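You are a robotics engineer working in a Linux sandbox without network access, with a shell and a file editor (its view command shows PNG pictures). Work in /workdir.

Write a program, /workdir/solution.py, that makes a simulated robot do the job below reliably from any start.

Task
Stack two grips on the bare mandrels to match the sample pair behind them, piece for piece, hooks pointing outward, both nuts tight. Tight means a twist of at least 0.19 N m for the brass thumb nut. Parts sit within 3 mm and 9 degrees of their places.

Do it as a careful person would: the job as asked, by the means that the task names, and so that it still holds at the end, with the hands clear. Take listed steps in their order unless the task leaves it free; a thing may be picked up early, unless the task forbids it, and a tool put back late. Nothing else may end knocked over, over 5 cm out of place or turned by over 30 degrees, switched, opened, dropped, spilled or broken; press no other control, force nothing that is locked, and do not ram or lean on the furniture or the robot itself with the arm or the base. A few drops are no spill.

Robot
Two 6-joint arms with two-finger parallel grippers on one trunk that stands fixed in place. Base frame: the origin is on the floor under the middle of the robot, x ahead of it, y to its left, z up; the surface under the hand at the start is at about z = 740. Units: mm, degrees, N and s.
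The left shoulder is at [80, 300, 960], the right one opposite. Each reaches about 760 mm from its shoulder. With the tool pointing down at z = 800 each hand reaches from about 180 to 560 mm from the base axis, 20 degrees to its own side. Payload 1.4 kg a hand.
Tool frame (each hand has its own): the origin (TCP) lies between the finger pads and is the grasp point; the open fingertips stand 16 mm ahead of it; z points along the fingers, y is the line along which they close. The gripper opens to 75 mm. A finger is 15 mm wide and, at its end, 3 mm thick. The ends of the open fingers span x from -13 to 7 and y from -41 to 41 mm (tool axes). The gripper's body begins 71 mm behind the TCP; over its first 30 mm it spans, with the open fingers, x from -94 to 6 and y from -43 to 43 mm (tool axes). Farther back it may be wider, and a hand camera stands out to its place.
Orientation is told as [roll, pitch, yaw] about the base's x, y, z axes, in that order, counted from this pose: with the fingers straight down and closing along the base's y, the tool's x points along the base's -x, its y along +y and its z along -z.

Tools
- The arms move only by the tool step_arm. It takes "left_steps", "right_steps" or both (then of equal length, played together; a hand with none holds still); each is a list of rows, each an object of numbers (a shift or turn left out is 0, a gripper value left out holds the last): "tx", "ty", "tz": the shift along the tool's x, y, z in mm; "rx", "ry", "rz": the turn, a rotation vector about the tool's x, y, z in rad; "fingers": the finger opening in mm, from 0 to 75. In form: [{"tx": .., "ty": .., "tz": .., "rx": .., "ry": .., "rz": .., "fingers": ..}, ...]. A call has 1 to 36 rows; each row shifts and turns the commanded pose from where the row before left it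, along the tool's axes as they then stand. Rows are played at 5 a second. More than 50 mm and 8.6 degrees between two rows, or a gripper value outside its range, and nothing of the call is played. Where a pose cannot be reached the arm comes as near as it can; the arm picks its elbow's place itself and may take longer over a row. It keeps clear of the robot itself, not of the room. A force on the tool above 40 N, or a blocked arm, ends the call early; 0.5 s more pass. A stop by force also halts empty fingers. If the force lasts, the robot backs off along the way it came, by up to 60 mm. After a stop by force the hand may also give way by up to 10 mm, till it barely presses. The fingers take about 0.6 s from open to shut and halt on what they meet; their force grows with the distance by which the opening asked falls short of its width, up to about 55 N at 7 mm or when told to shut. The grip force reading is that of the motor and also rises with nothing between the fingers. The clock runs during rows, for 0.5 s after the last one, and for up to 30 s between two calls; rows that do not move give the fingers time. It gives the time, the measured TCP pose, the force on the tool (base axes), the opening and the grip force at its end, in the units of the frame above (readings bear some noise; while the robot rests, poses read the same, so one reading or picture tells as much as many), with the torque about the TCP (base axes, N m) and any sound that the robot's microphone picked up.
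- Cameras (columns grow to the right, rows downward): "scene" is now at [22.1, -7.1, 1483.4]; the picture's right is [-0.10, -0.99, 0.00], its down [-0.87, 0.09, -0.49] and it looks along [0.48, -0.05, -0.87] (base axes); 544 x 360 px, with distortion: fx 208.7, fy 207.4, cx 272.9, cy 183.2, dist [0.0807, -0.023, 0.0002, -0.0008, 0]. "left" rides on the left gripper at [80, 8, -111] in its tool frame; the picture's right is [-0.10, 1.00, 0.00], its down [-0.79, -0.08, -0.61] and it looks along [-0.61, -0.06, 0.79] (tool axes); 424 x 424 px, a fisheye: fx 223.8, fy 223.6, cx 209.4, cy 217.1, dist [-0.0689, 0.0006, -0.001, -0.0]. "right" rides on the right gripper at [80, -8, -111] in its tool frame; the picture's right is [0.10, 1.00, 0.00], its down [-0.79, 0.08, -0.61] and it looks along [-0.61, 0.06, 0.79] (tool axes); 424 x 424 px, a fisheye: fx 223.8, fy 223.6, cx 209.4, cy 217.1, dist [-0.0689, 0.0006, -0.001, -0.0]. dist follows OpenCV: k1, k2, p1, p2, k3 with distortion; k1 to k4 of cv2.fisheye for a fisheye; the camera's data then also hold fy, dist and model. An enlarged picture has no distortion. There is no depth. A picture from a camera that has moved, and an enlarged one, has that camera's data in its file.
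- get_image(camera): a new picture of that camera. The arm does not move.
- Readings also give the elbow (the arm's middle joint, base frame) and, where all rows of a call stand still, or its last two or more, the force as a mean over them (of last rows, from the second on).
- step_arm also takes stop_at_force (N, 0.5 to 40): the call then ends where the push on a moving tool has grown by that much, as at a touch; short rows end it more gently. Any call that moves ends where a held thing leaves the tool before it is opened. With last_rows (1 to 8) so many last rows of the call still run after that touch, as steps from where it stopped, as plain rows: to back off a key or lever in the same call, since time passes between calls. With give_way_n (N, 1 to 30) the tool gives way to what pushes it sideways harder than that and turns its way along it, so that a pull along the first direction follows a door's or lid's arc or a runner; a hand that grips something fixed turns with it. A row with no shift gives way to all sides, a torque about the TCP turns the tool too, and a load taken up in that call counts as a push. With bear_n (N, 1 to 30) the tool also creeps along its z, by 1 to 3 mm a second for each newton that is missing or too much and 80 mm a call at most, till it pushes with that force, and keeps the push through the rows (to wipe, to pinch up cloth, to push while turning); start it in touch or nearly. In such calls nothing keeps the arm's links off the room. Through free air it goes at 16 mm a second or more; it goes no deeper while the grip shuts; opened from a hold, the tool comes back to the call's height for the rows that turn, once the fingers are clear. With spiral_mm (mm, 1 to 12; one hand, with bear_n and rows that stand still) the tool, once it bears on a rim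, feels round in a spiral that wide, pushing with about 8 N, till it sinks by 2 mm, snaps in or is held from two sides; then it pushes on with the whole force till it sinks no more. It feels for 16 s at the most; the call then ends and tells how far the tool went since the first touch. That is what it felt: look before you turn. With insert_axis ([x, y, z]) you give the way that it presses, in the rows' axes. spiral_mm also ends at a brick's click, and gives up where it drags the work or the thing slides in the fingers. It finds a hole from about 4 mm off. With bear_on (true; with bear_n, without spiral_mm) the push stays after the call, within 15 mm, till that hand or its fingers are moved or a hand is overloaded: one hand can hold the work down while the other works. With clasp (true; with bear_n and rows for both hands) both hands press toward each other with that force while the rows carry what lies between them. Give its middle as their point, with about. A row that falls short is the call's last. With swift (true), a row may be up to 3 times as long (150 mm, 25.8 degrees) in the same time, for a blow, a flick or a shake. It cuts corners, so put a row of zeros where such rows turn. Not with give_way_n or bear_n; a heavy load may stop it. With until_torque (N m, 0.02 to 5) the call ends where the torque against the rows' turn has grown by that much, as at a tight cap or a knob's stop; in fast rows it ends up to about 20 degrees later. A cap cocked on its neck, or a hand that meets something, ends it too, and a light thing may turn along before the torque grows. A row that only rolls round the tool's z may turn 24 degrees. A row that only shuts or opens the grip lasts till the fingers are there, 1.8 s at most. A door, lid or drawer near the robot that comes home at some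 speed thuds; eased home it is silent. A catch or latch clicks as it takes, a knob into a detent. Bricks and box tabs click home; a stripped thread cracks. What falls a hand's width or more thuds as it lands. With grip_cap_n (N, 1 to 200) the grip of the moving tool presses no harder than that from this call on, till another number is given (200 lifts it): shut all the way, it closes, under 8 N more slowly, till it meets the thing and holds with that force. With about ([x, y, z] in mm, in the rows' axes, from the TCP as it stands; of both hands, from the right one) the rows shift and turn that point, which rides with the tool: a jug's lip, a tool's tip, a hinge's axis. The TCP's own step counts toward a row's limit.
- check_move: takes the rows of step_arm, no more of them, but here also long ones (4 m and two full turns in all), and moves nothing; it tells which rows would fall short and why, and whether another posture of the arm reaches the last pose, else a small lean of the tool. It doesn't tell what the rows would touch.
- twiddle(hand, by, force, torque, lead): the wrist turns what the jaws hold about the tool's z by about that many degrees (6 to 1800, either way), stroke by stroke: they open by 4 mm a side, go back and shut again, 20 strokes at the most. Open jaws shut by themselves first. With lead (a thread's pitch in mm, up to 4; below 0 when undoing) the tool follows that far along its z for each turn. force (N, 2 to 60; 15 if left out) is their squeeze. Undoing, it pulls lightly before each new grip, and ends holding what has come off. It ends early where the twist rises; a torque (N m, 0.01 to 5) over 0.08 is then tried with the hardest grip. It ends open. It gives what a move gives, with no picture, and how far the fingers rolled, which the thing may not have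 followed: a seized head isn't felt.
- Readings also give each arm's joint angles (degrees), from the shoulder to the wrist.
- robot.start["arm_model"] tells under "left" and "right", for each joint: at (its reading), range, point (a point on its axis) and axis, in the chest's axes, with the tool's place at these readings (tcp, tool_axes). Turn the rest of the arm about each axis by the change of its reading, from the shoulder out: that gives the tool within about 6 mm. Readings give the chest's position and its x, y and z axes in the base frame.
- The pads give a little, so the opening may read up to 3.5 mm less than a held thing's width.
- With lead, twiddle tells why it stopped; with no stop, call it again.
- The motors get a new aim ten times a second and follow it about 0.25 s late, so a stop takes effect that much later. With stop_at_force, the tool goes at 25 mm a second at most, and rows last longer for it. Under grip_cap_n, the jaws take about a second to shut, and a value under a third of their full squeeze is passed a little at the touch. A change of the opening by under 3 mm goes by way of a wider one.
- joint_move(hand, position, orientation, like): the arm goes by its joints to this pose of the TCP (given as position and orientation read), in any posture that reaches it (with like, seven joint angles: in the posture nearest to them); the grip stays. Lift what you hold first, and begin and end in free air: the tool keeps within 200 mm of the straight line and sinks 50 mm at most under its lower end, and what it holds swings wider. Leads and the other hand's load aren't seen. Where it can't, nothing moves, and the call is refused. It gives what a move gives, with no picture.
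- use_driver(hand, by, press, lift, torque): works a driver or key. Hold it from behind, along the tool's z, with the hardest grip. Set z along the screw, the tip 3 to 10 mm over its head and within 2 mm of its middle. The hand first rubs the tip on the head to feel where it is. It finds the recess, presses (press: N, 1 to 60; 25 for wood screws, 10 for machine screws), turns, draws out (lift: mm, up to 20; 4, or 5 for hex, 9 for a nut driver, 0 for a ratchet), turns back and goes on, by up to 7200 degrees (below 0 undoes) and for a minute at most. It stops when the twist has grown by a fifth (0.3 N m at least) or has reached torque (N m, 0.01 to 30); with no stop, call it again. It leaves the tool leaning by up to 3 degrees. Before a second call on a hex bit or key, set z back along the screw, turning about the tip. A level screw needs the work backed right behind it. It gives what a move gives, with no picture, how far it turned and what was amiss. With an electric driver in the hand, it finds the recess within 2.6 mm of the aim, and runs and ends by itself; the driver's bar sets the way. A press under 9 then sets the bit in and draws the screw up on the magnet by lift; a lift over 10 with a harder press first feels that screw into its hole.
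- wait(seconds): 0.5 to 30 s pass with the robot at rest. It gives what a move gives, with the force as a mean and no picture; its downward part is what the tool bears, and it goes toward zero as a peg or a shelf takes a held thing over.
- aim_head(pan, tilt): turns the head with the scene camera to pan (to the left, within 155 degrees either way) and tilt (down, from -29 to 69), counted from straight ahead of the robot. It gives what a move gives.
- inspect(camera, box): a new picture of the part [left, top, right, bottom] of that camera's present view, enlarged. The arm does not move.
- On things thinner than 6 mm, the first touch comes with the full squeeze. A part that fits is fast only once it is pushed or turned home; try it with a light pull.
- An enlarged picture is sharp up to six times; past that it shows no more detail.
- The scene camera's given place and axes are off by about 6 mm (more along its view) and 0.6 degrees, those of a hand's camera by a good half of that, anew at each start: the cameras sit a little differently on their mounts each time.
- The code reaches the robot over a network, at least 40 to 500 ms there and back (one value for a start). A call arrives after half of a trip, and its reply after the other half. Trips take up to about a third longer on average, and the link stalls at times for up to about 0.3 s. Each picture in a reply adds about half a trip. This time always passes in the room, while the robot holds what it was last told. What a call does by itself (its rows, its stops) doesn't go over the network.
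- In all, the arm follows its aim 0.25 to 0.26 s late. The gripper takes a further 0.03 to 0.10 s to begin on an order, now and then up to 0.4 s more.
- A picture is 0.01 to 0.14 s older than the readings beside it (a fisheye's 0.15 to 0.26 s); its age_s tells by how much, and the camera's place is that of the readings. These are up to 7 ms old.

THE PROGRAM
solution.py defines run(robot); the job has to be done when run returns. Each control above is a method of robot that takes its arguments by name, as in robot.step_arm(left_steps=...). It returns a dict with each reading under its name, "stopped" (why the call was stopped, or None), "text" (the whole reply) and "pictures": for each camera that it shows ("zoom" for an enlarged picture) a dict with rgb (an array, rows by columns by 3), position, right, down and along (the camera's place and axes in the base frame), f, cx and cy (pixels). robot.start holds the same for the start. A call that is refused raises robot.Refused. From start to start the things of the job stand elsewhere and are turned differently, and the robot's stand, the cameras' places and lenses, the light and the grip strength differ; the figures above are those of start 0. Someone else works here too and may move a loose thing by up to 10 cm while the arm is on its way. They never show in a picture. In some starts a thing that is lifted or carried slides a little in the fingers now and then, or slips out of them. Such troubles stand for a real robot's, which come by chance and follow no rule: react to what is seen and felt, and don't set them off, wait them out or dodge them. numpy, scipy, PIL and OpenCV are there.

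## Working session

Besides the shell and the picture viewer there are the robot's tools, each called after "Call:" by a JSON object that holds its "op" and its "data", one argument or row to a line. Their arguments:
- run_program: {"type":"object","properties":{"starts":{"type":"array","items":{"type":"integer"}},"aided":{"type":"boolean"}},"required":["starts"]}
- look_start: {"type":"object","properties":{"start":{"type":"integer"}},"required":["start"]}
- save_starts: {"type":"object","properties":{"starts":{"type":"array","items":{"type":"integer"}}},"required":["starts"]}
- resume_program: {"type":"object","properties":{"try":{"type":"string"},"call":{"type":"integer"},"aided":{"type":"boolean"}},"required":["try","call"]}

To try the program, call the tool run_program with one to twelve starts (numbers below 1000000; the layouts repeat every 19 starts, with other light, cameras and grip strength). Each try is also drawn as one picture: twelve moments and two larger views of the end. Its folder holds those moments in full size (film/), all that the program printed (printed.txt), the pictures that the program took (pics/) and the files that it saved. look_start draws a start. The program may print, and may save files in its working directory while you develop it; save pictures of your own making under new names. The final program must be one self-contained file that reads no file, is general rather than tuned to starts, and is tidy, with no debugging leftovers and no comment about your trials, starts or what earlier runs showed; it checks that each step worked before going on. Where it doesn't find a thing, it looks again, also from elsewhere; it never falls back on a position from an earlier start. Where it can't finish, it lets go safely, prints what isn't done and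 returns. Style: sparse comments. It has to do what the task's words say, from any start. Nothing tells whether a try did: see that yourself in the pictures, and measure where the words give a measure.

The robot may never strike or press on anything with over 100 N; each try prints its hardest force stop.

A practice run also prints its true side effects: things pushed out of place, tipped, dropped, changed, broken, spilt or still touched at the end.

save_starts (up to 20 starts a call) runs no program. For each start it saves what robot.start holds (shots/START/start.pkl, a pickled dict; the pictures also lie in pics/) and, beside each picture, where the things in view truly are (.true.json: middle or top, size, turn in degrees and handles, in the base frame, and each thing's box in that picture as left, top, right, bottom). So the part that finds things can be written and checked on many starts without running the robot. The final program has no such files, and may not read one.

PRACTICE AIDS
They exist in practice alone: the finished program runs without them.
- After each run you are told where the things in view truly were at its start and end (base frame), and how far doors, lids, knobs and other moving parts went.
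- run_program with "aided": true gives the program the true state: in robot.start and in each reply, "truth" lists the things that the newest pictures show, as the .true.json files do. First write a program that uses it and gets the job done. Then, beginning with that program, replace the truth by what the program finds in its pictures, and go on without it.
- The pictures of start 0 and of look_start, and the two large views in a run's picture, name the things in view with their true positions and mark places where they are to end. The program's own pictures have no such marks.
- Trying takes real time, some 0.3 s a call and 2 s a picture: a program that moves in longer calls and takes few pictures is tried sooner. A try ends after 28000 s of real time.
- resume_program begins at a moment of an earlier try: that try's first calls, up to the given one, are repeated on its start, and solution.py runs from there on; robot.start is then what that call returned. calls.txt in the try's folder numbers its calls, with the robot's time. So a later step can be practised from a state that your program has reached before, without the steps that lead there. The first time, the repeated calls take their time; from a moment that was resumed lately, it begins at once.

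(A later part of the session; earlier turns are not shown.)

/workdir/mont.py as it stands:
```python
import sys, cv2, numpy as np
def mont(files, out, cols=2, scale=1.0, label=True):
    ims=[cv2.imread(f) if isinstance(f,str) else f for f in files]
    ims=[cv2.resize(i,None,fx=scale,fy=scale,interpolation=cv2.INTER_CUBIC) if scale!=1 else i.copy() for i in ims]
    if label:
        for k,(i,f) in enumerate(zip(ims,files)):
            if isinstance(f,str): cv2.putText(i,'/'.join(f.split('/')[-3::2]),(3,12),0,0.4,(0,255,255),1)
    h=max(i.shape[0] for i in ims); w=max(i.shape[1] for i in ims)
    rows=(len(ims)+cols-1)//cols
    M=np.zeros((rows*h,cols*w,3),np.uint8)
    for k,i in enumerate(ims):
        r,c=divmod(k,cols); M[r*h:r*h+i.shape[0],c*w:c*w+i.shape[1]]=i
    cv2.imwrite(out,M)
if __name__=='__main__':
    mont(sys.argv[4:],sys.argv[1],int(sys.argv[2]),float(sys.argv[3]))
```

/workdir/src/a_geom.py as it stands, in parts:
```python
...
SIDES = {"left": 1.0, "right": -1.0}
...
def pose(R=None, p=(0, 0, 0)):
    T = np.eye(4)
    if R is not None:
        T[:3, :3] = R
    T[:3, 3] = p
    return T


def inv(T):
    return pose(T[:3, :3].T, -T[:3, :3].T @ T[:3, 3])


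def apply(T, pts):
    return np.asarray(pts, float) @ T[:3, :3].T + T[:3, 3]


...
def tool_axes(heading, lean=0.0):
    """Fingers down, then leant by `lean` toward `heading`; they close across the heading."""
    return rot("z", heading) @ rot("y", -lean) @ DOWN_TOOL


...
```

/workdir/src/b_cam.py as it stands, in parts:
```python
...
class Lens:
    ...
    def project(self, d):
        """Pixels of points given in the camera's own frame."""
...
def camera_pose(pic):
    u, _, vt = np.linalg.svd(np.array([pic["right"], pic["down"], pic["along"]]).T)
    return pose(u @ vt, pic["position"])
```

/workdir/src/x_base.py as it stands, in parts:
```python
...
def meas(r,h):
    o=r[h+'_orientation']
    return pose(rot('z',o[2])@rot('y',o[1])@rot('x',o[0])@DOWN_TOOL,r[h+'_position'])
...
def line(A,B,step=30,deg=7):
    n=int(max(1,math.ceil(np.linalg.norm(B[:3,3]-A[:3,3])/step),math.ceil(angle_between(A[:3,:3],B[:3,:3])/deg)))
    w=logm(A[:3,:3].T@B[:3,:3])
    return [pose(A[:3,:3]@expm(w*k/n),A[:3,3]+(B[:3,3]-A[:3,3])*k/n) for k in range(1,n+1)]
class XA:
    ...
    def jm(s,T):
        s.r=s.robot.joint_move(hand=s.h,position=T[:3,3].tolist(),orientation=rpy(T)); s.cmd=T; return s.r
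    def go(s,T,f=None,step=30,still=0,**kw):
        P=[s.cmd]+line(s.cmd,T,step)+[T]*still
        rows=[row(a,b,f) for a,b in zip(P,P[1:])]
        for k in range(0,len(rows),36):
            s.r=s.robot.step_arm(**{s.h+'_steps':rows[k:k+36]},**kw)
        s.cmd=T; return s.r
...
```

View /workdir/v/a.png

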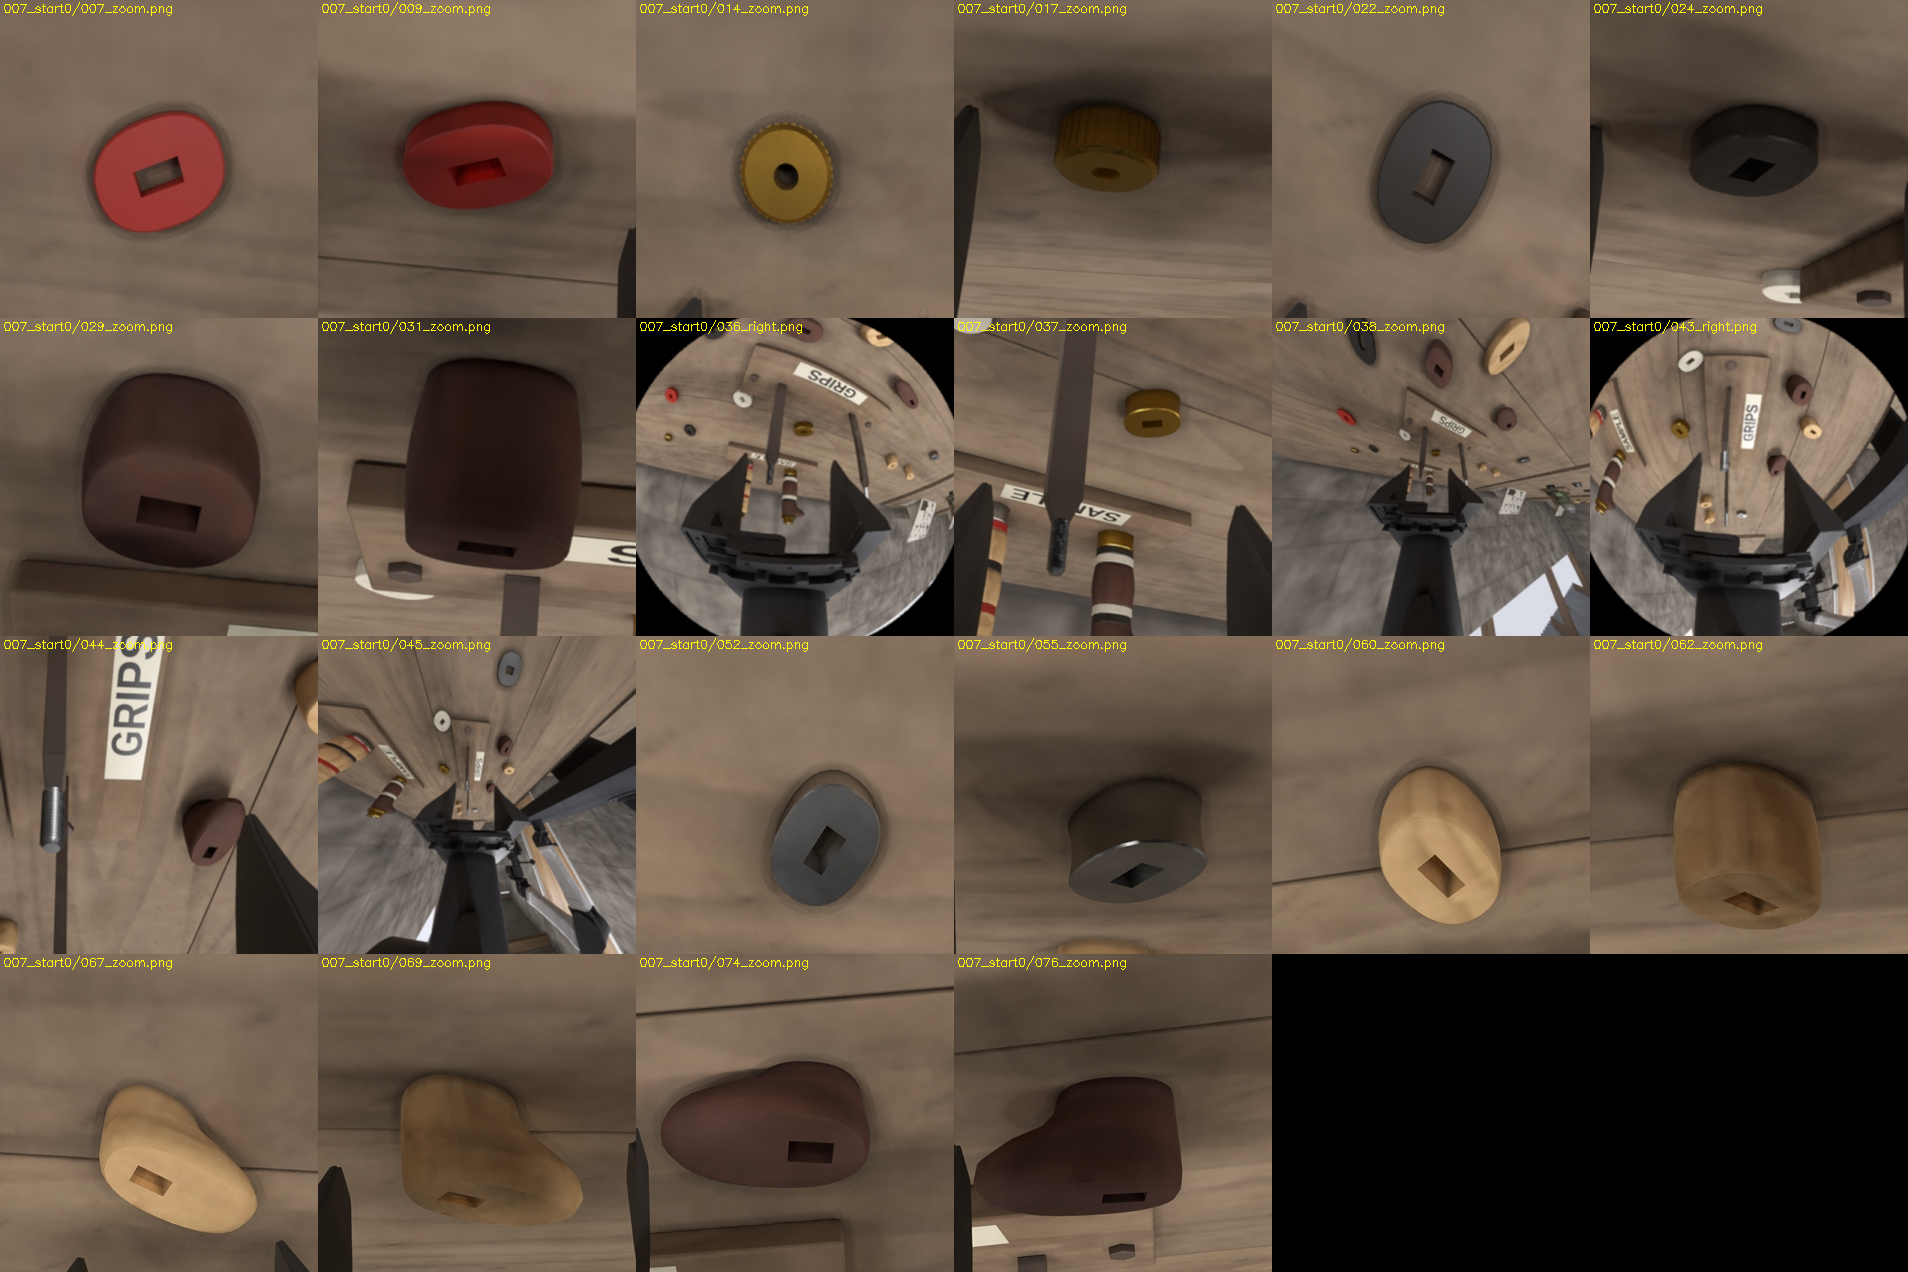

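```bash
cd /workdir; cat > dev.py <<'EOF'
import glob, json, sys, pickle
for f in sorted(glob.glob('/workdir/src/[a-w]_*.py')): exec(compile(open(f).read(),f,'exec'))
exec(open('/workdir/src/x_base.py').read())
from mont import mont
np.set_printoptions(precision=2,suppress=True,linewidth=200)
def loadpic(fn):
    p=json.load(open(fn.replace('.png','.json'))); p['rgb']=cv2.imread(fn)[:,:,::-1].copy(); return p
def bgr(a): return np.ascontiguousarray(a[:,:,::-1])
def rectify(pic,C,O,ex,ey,w,h,res):
    u,v=np.meshgrid((np.arange(int(w/res))+.5)*res-w/2,(np.arange(int(h/res))+.5)*res-h/2)
    X=np.asarray(O,float)+u[...,None]*np.asarray(ex,float)+v[...,None]*np.asarray(ey,float)
    uv=Lens(pic).project(apply(inv(C),X)).astype(np.float32)
    return bgr(cv2.remap(pic['rgb'],uv[...,0],uv[...,1],cv2.INTER_CUBIC))
def grid(im,res,step):
    h,w=im.shape[:2]; o=im.copy()
    for k in range(-40,41):
        x=int(round(w/2+k*step/res)); y=int(round(h/2+k*step/res))
        cv2.line(o,(x,0),(x,h),(255,255,0) if k else (0,0,255),1); cv2.line(o,(0,y),(w,y),(255,255,0) if k else (0,0,255),1)
    return cv2.addWeighted(im,.75,o,.25,0)
EOF
cat > k3.py <<'EOF'
exec(open('dev.py').read())
log=pickle.load(open('runs/007_start0/log.pkl','rb'))
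for fn,z in (('runs/006_start0/pics/014_zoom.png',748),('runs/006_start0/pics/021_zoom.png',748),('runs/007_start0/pics/007_zoom.png',748),('runs/007_start0/pics/014_zoom.png',752)):
    p=loadpic(fn); C=camera_pose(p)
    d=C[:3,:3]@[(200-p['cx'])/p['f'],(240-p['cy'])/p['f'],1]; O=C[:3,3]+d*(z-C[2,3])/d[2]
    im=rectify(p,C,O,[1,0,0],[0,1,0],70,70,0.1)
    lab=cv2.cvtColor(im,cv2.COLOR_BGR2LAB).astype(float); bg=np.median(lab.reshape(-1,3),0)
    dd=np.linalg.norm((lab-bg)*[0.6 if '6_start0/pics/014' in fn else 0,1,1],axis=2)*(lab[...,0]>bg[0]-20); 
    m=(dd>np.percentile(dd,93)*.55).astype(np.uint8)
    cs,hh=cv2.findContours(m,cv2.RETR_CCOMP,cv2.CHAIN_APPROX_NONE)
    cs=sorted(cs,key=cv2.contourArea)[::-1][:2]
    for c in cs:
        r=cv2.minAreaRect(c); mm=cv2.moments(c); 
        ev=np.linalg.eigvalsh(np.array([[mm['mu20'],mm['mu11']],[mm['mu11'],mm['mu02']]])/mm['m00'])
        print(fn[-25:],np.array(r[0])*.1+O[:2]-35,np.array(r[1])*.1,round(r[2],1),'area',mm['m00']*.01,'rect-eq',np.sqrt(ev*12)*.1,'ell-eq',np.sqrt(ev)*.4)
p=loadpic('runs/003_start0/pics/002_zoom.png'); C=camera_pose(p)
a=grid(rectify(p,C,[480,-20,755],[0,-1,0],[-1,0,0],260,140,.25),.25,10)
p=loadpic('runs/003_start0/pics/001_zoom.png'); C=camera_pose(p)
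b=grid(rectify(p,C,[730,-20,755],[0,-1,0],[-1,0,0],260,140,.25),.25,10)
mont([a,b],'v/a.png',1)
mont(['runs/007_start0/pics/037_zoom.png','runs/007_start0/pics/044_zoom.png'],'v/b.png',2,2)
EOF
python3 k3.py
```

```text
_start0/pics/014_zoom.png [ 337.15 -466.54] [36.14 27.98] 76.6 area 833.9200000000001 rect-eq [24.84 32.1 ] ell-eq [28.69 37.06]
_start0/pics/014_zoom.png [ 337.19 -466.61] [13.22  7.13] 78.2 area 91.185 rect-eq [ 6.98 13.03] ell-eq [ 8.06 15.04]
_start0/pics/021_zoom.png [ 327.66 -388.36] [27.59 35.91] 26.6 area 818.15 rect-eq [24.53 31.9 ] ell-eq [28.32 36.83]
_start0/pics/021_zoom.png [ 327.75 -388.34] [ 6.75 12.88] 26.6 area 83.655 rect-eq [ 6.58 12.63] ell-eq [ 7.59 14.59]
_start0/pics/007_zoom.png [ 303.51 -294.29] [26.83 34.79] 26.6 area 767.135 rect-eq [23.77 30.86] ell-eq [27.45 35.63]
_start0/pics/007_zoom.png [ 303.63 -294.37] [ 7.38 13.38] 25.7 area 95.48 rect-eq [ 7.2  13.25] ell-eq [ 8.32 15.3 ]
_start0/pics/014_zoom.png [ 460.26 -344.19] [16.7 69.9] -0.0 area 717.8100000000001 rect-eq [12.15 65.5 ] ell-eq [14.03 75.64]
_start0/pics/014_zoom.png [ 431.93 -344.03] [22.15 20.43] 77.6 area 349.90000000000003 rect-eq [17.25 19.78] ell-eq [19.92 22.84]
```

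View /workdir/v/a.png

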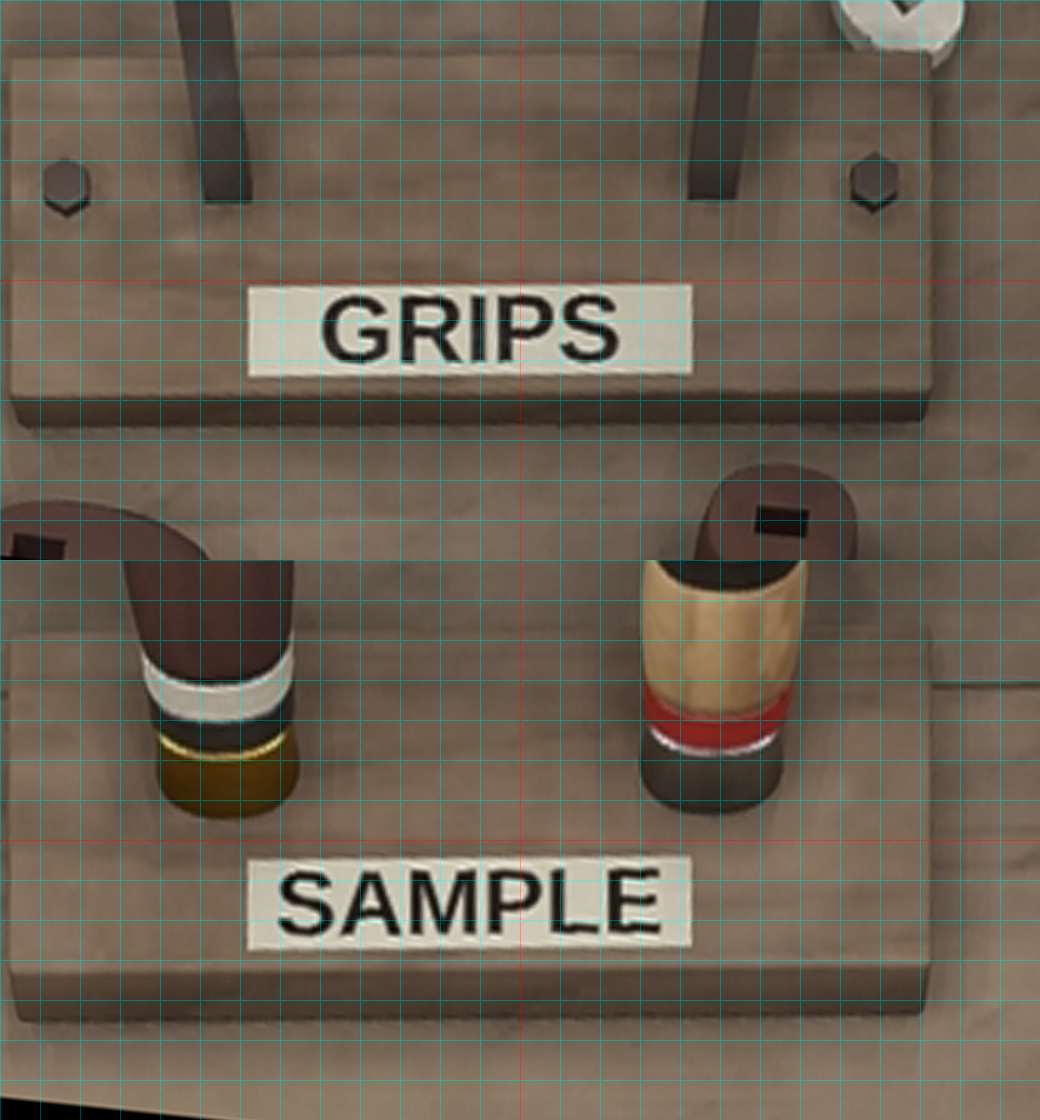

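View /workdir/v/b.png

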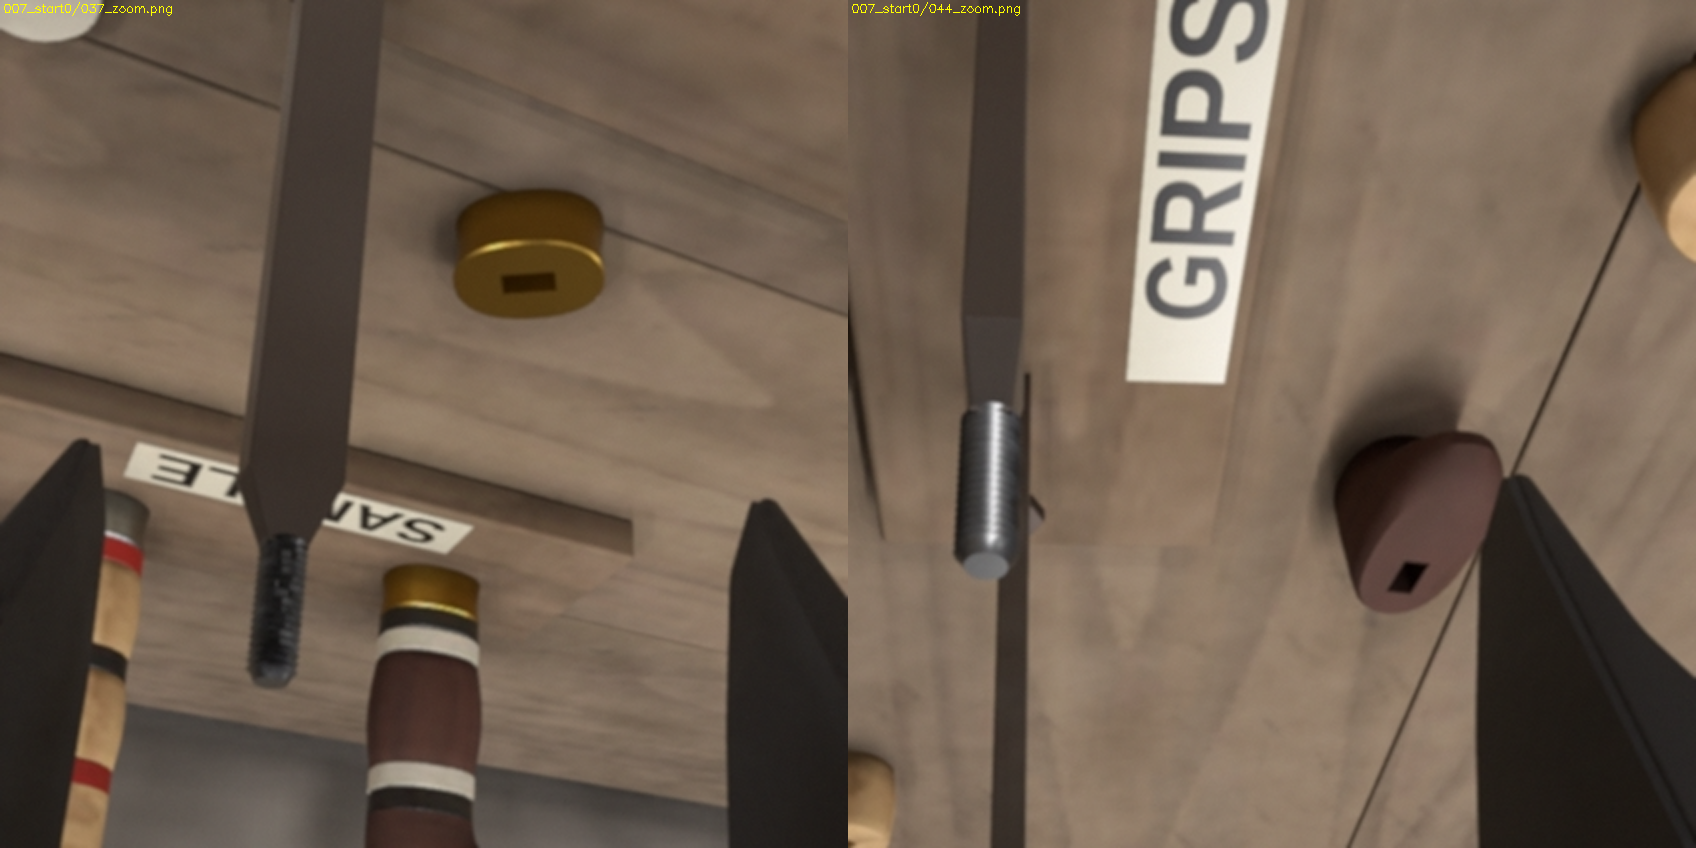

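```bash
cd /workdir
cat > src/x_grip.py <<'EOF'
def run(robot):
    log=[]
    AR={h:XA(robot,h) for h in SIDES}
    lens={h:Lens(robot.start['pictures'][h]) for h in SIDES}
    mount={h:inv(meas(robot.start,h))@camera_pose(robot.start['pictures'][h]) for h in SIDES}
    L,R=AR['left'],AR['right']
    def zoom(h,X,rad,tag):
        A=AR[h]; C=meas(A.r,h)@mount[h]; d=apply(inv(C),X); c=lens[h].project(d); w=max(rad/np.linalg.norm(d)*224,20)
        c=np.clip(c,w+1,423-w)
        r=robot.inspect(camera=h,box=[int(c[0]-w),int(c[1]-w),int(c[0]+w),int(c[1]+w)])
        log.append(dict(tag=tag,h=h,r=A.r,pic=r['pictures']['zoom'],X=X))
    R.jm(pose(tool_axes(0,0),(280,-100,960)))
    L.jm(pose(tool_axes(-80,55),(280,70,880)))
    for f in (75,28):
        R.go(R.cmd,f=f,still=4); L.go(L.cmd,still=1)
        zoom('left',apply(R.cmd,[0,0,-50]),125,'side'); zoom('left',apply(R.cmd,[-10,0,-15]),50,'side')
        zoom('right',apply(R.cmd,[0,0,0]),55,'own')
    R.go(pose(tool_axes(80,0),(280,-100,960)),f=28,still=1); L.go(L.cmd,still=1)
    zoom('left',apply(R.cmd,[0,0,-50]),125,'front'); zoom('left',apply(R.cmd,[-10,0,-15]),50,'front')
    R.go(pose(tool_axes(-80,0),(280,-100,960)),f=28,still=1); L.go(L.cmd,still=1)
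    zoom('left',apply(R.cmd,[0,0,-50]),125,'back'); zoom('left',apply(R.cmd,[-10,0,-15]),50,'back')
    R.go(R.cmd,f=0,still=4);zoom('right',apply(R.cmd,[0,0,0]),55,'own0')
    pickle.dump(log,open('log.pkl','wb'))
EOF
cat src/a_geom.py src/b_cam.py src/x_base.py src/x_grip.py > solution.py
```

```text
(no output)
```

Call:
{"op": "run_program", "data": {
  "starts": [0]
}}

```text
start 0: the program ran to its end; ended at 23 s after 22 calls; force stops 0; side effects: none; picture: runs/008_start0/film.png
truly, at the start (base frame, mm): brass ferrule middle [578.0, 14.0, 748.0], turned 123.0 degrees; black horn ring middle [673.0, -214.0, 744.0], turned -156.0 degrees; white bone ring middle [550.0, -107.0, 744.0], turned 37.0 degrees; dark grip block middle [399.0, -75.0, 760.0], turned 84.0 degrees; white bone ring middle [345.0, -464.0, 744.0], turned 78.0 degrees; black horn ring middle [292.0, 237.0, 744.0], turned -147.0 degrees; dark hooked pommel middle [396.0, 93.0, 756.0], turned -99.0 degrees; brass end ring middle [334.0, -386.0, 744.0], turned -64.0 degrees; steel ferrule middle [450.0, 367.0, 748.0], turned -29.0 degrees; red resin ring middle [566.0, -250.0, 744.0], turned 12.0 degrees; pale grip block middle [557.0, 262.0, 754.0], turned -148.0 degrees; black horn ring middle [429.0, -176.0, 744.0], turned 177.0 degrees; pale grip block middle [355.0, -4.0, 754.0], turned 156.0 degrees; red resin ring middle [308.0, -294.0, 744.0], turned 115.0 degrees; pale hooked pommel middle [560.0, 380.0, 756.0], turned 64.0 degrees; brass thumb nut middle [438.0, -340.0, 746.0], turned 30.0 degrees
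truly, at the end (base frame, mm): brass ferrule middle [578.0, 14.0, 748.0], turned 123.0 degrees; black horn ring middle [673.0, -214.0, 744.0], turned -156.0 degrees; white bone ring middle [550.0, -107.0, 744.0], turned 37.0 degrees; dark grip block middle [399.0, -75.0, 760.0], turned 84.0 degrees; white bone ring middle [345.0, -464.0, 744.0], turned 78.0 degrees; black horn ring middle [292.0, 237.0, 744.0], turned -147.0 degrees; dark hooked pommel middle [396.0, 93.0, 756.0], turned -99.0 degrees; brass end ring middle [334.0, -386.0, 744.0], turned -64.0 degrees; steel ferrule middle [450.0, 367.0, 748.0], turned -29.0 degrees; red resin ring middle [566.0, -250.0, 744.0], turned 12.0 degrees; pale grip block middle [557.0, 262.0, 754.0], turned -148.0 degrees; black horn ring middle [429.0, -176.0, 744.0], turned 177.0 degrees; pale grip block middle [355.0, -4.0, 754.0], turned 156.0 degrees; red resin ring middle [308.0, -294.0, 744.0], turned 115.0 degrees; pale hooked pommel middle [560.0, 380.0, 756.0], turned 64.0 degrees; brass thumb nut middle [438.0, -340.0, 746.0], turned 30.0 degrees
```

```bash
cd /workdir; python3 mont.py v/a.png 4 1 $(ls runs/008_start0/pics/0*.png | sed -n '4,40p')
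```

```text
(no output)
```

View /workdir/v/a.png

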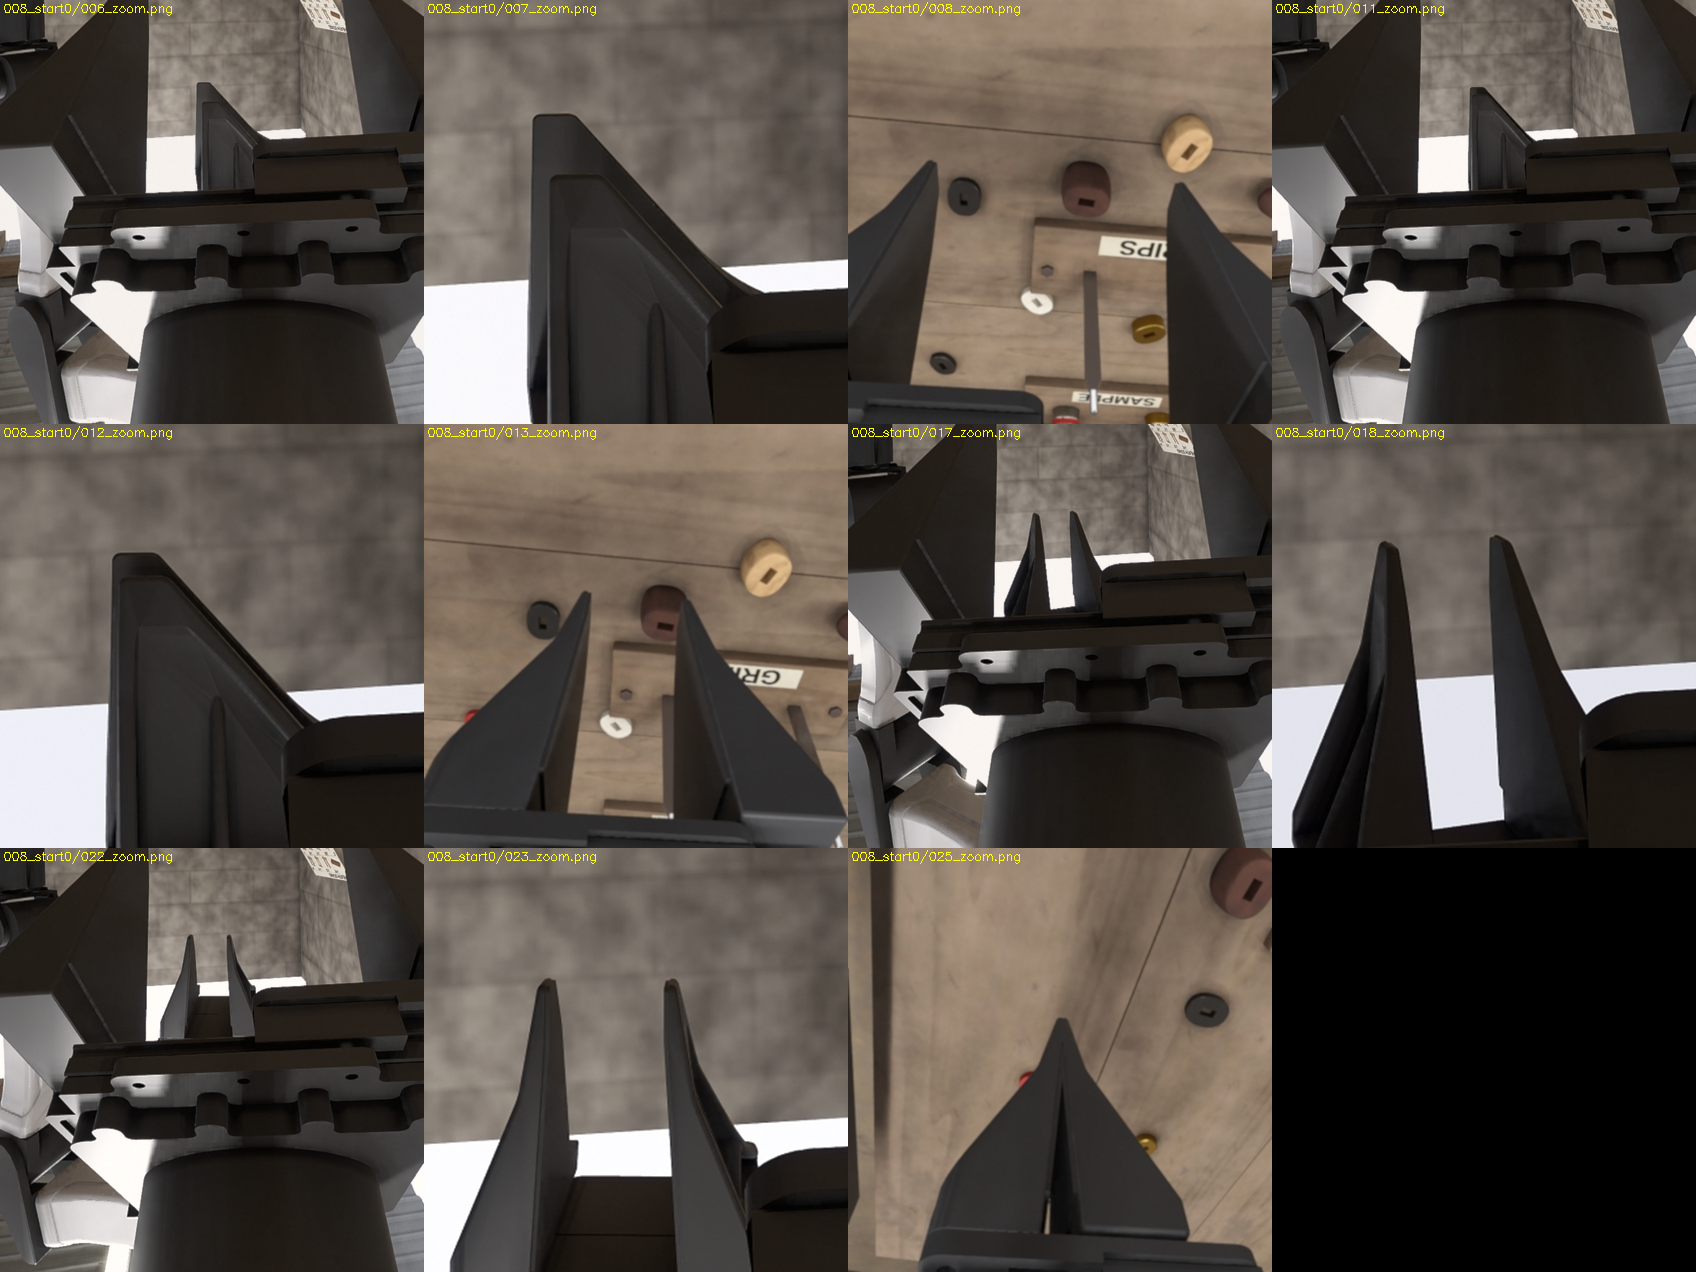

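```bash
cd /workdir; cat > k4.py <<'EOF'
exec(open('dev.py').read())
log=pickle.load(open('runs/008_start0/log.pkl','rb'))
out=[]
for k,O,ex,ey in ((4,[-20,14,-15],[1,0,0],[0,0,1]),(7,[6,0,-15],[0,1,0],[0,0,1]),(5,[6,0,-25],[0,1,0],[0,0,1]),(2,[6,0,-25],[0,1,0],[0,0,1])):
    e=log[k]; p=e['pic']; print(e['tag'],e['r']['right_grip_width'],e['r']['right_position'],e['r']['right_orientation'])
    T=meas(log[k]['r'],'right'); C=inv(T)@camera_pose(p)
    im=rectify(p,C,O,ex,ey,110,110,.2); im=(255*(im/255.)**.6).astype(np.uint8)
    out.append(grid(im,.2,10))
mont(out,'v/a.png',2)
EOF
python3 k4.py
```

```text
side 28.5 [280.2, -99.7, 961.5] [0.1, -0.3, 0.2]
front 28.5 [280.6, -101.2, 958.8] [0.1, 0.2, 79.6]
own 28.5 [280.3, -99.7, 961.6] [0.1, -0.3, 0.2]
own 75.0 [280.5, -99.9, 961.7] [0.3, -0.2, 0.1]
```

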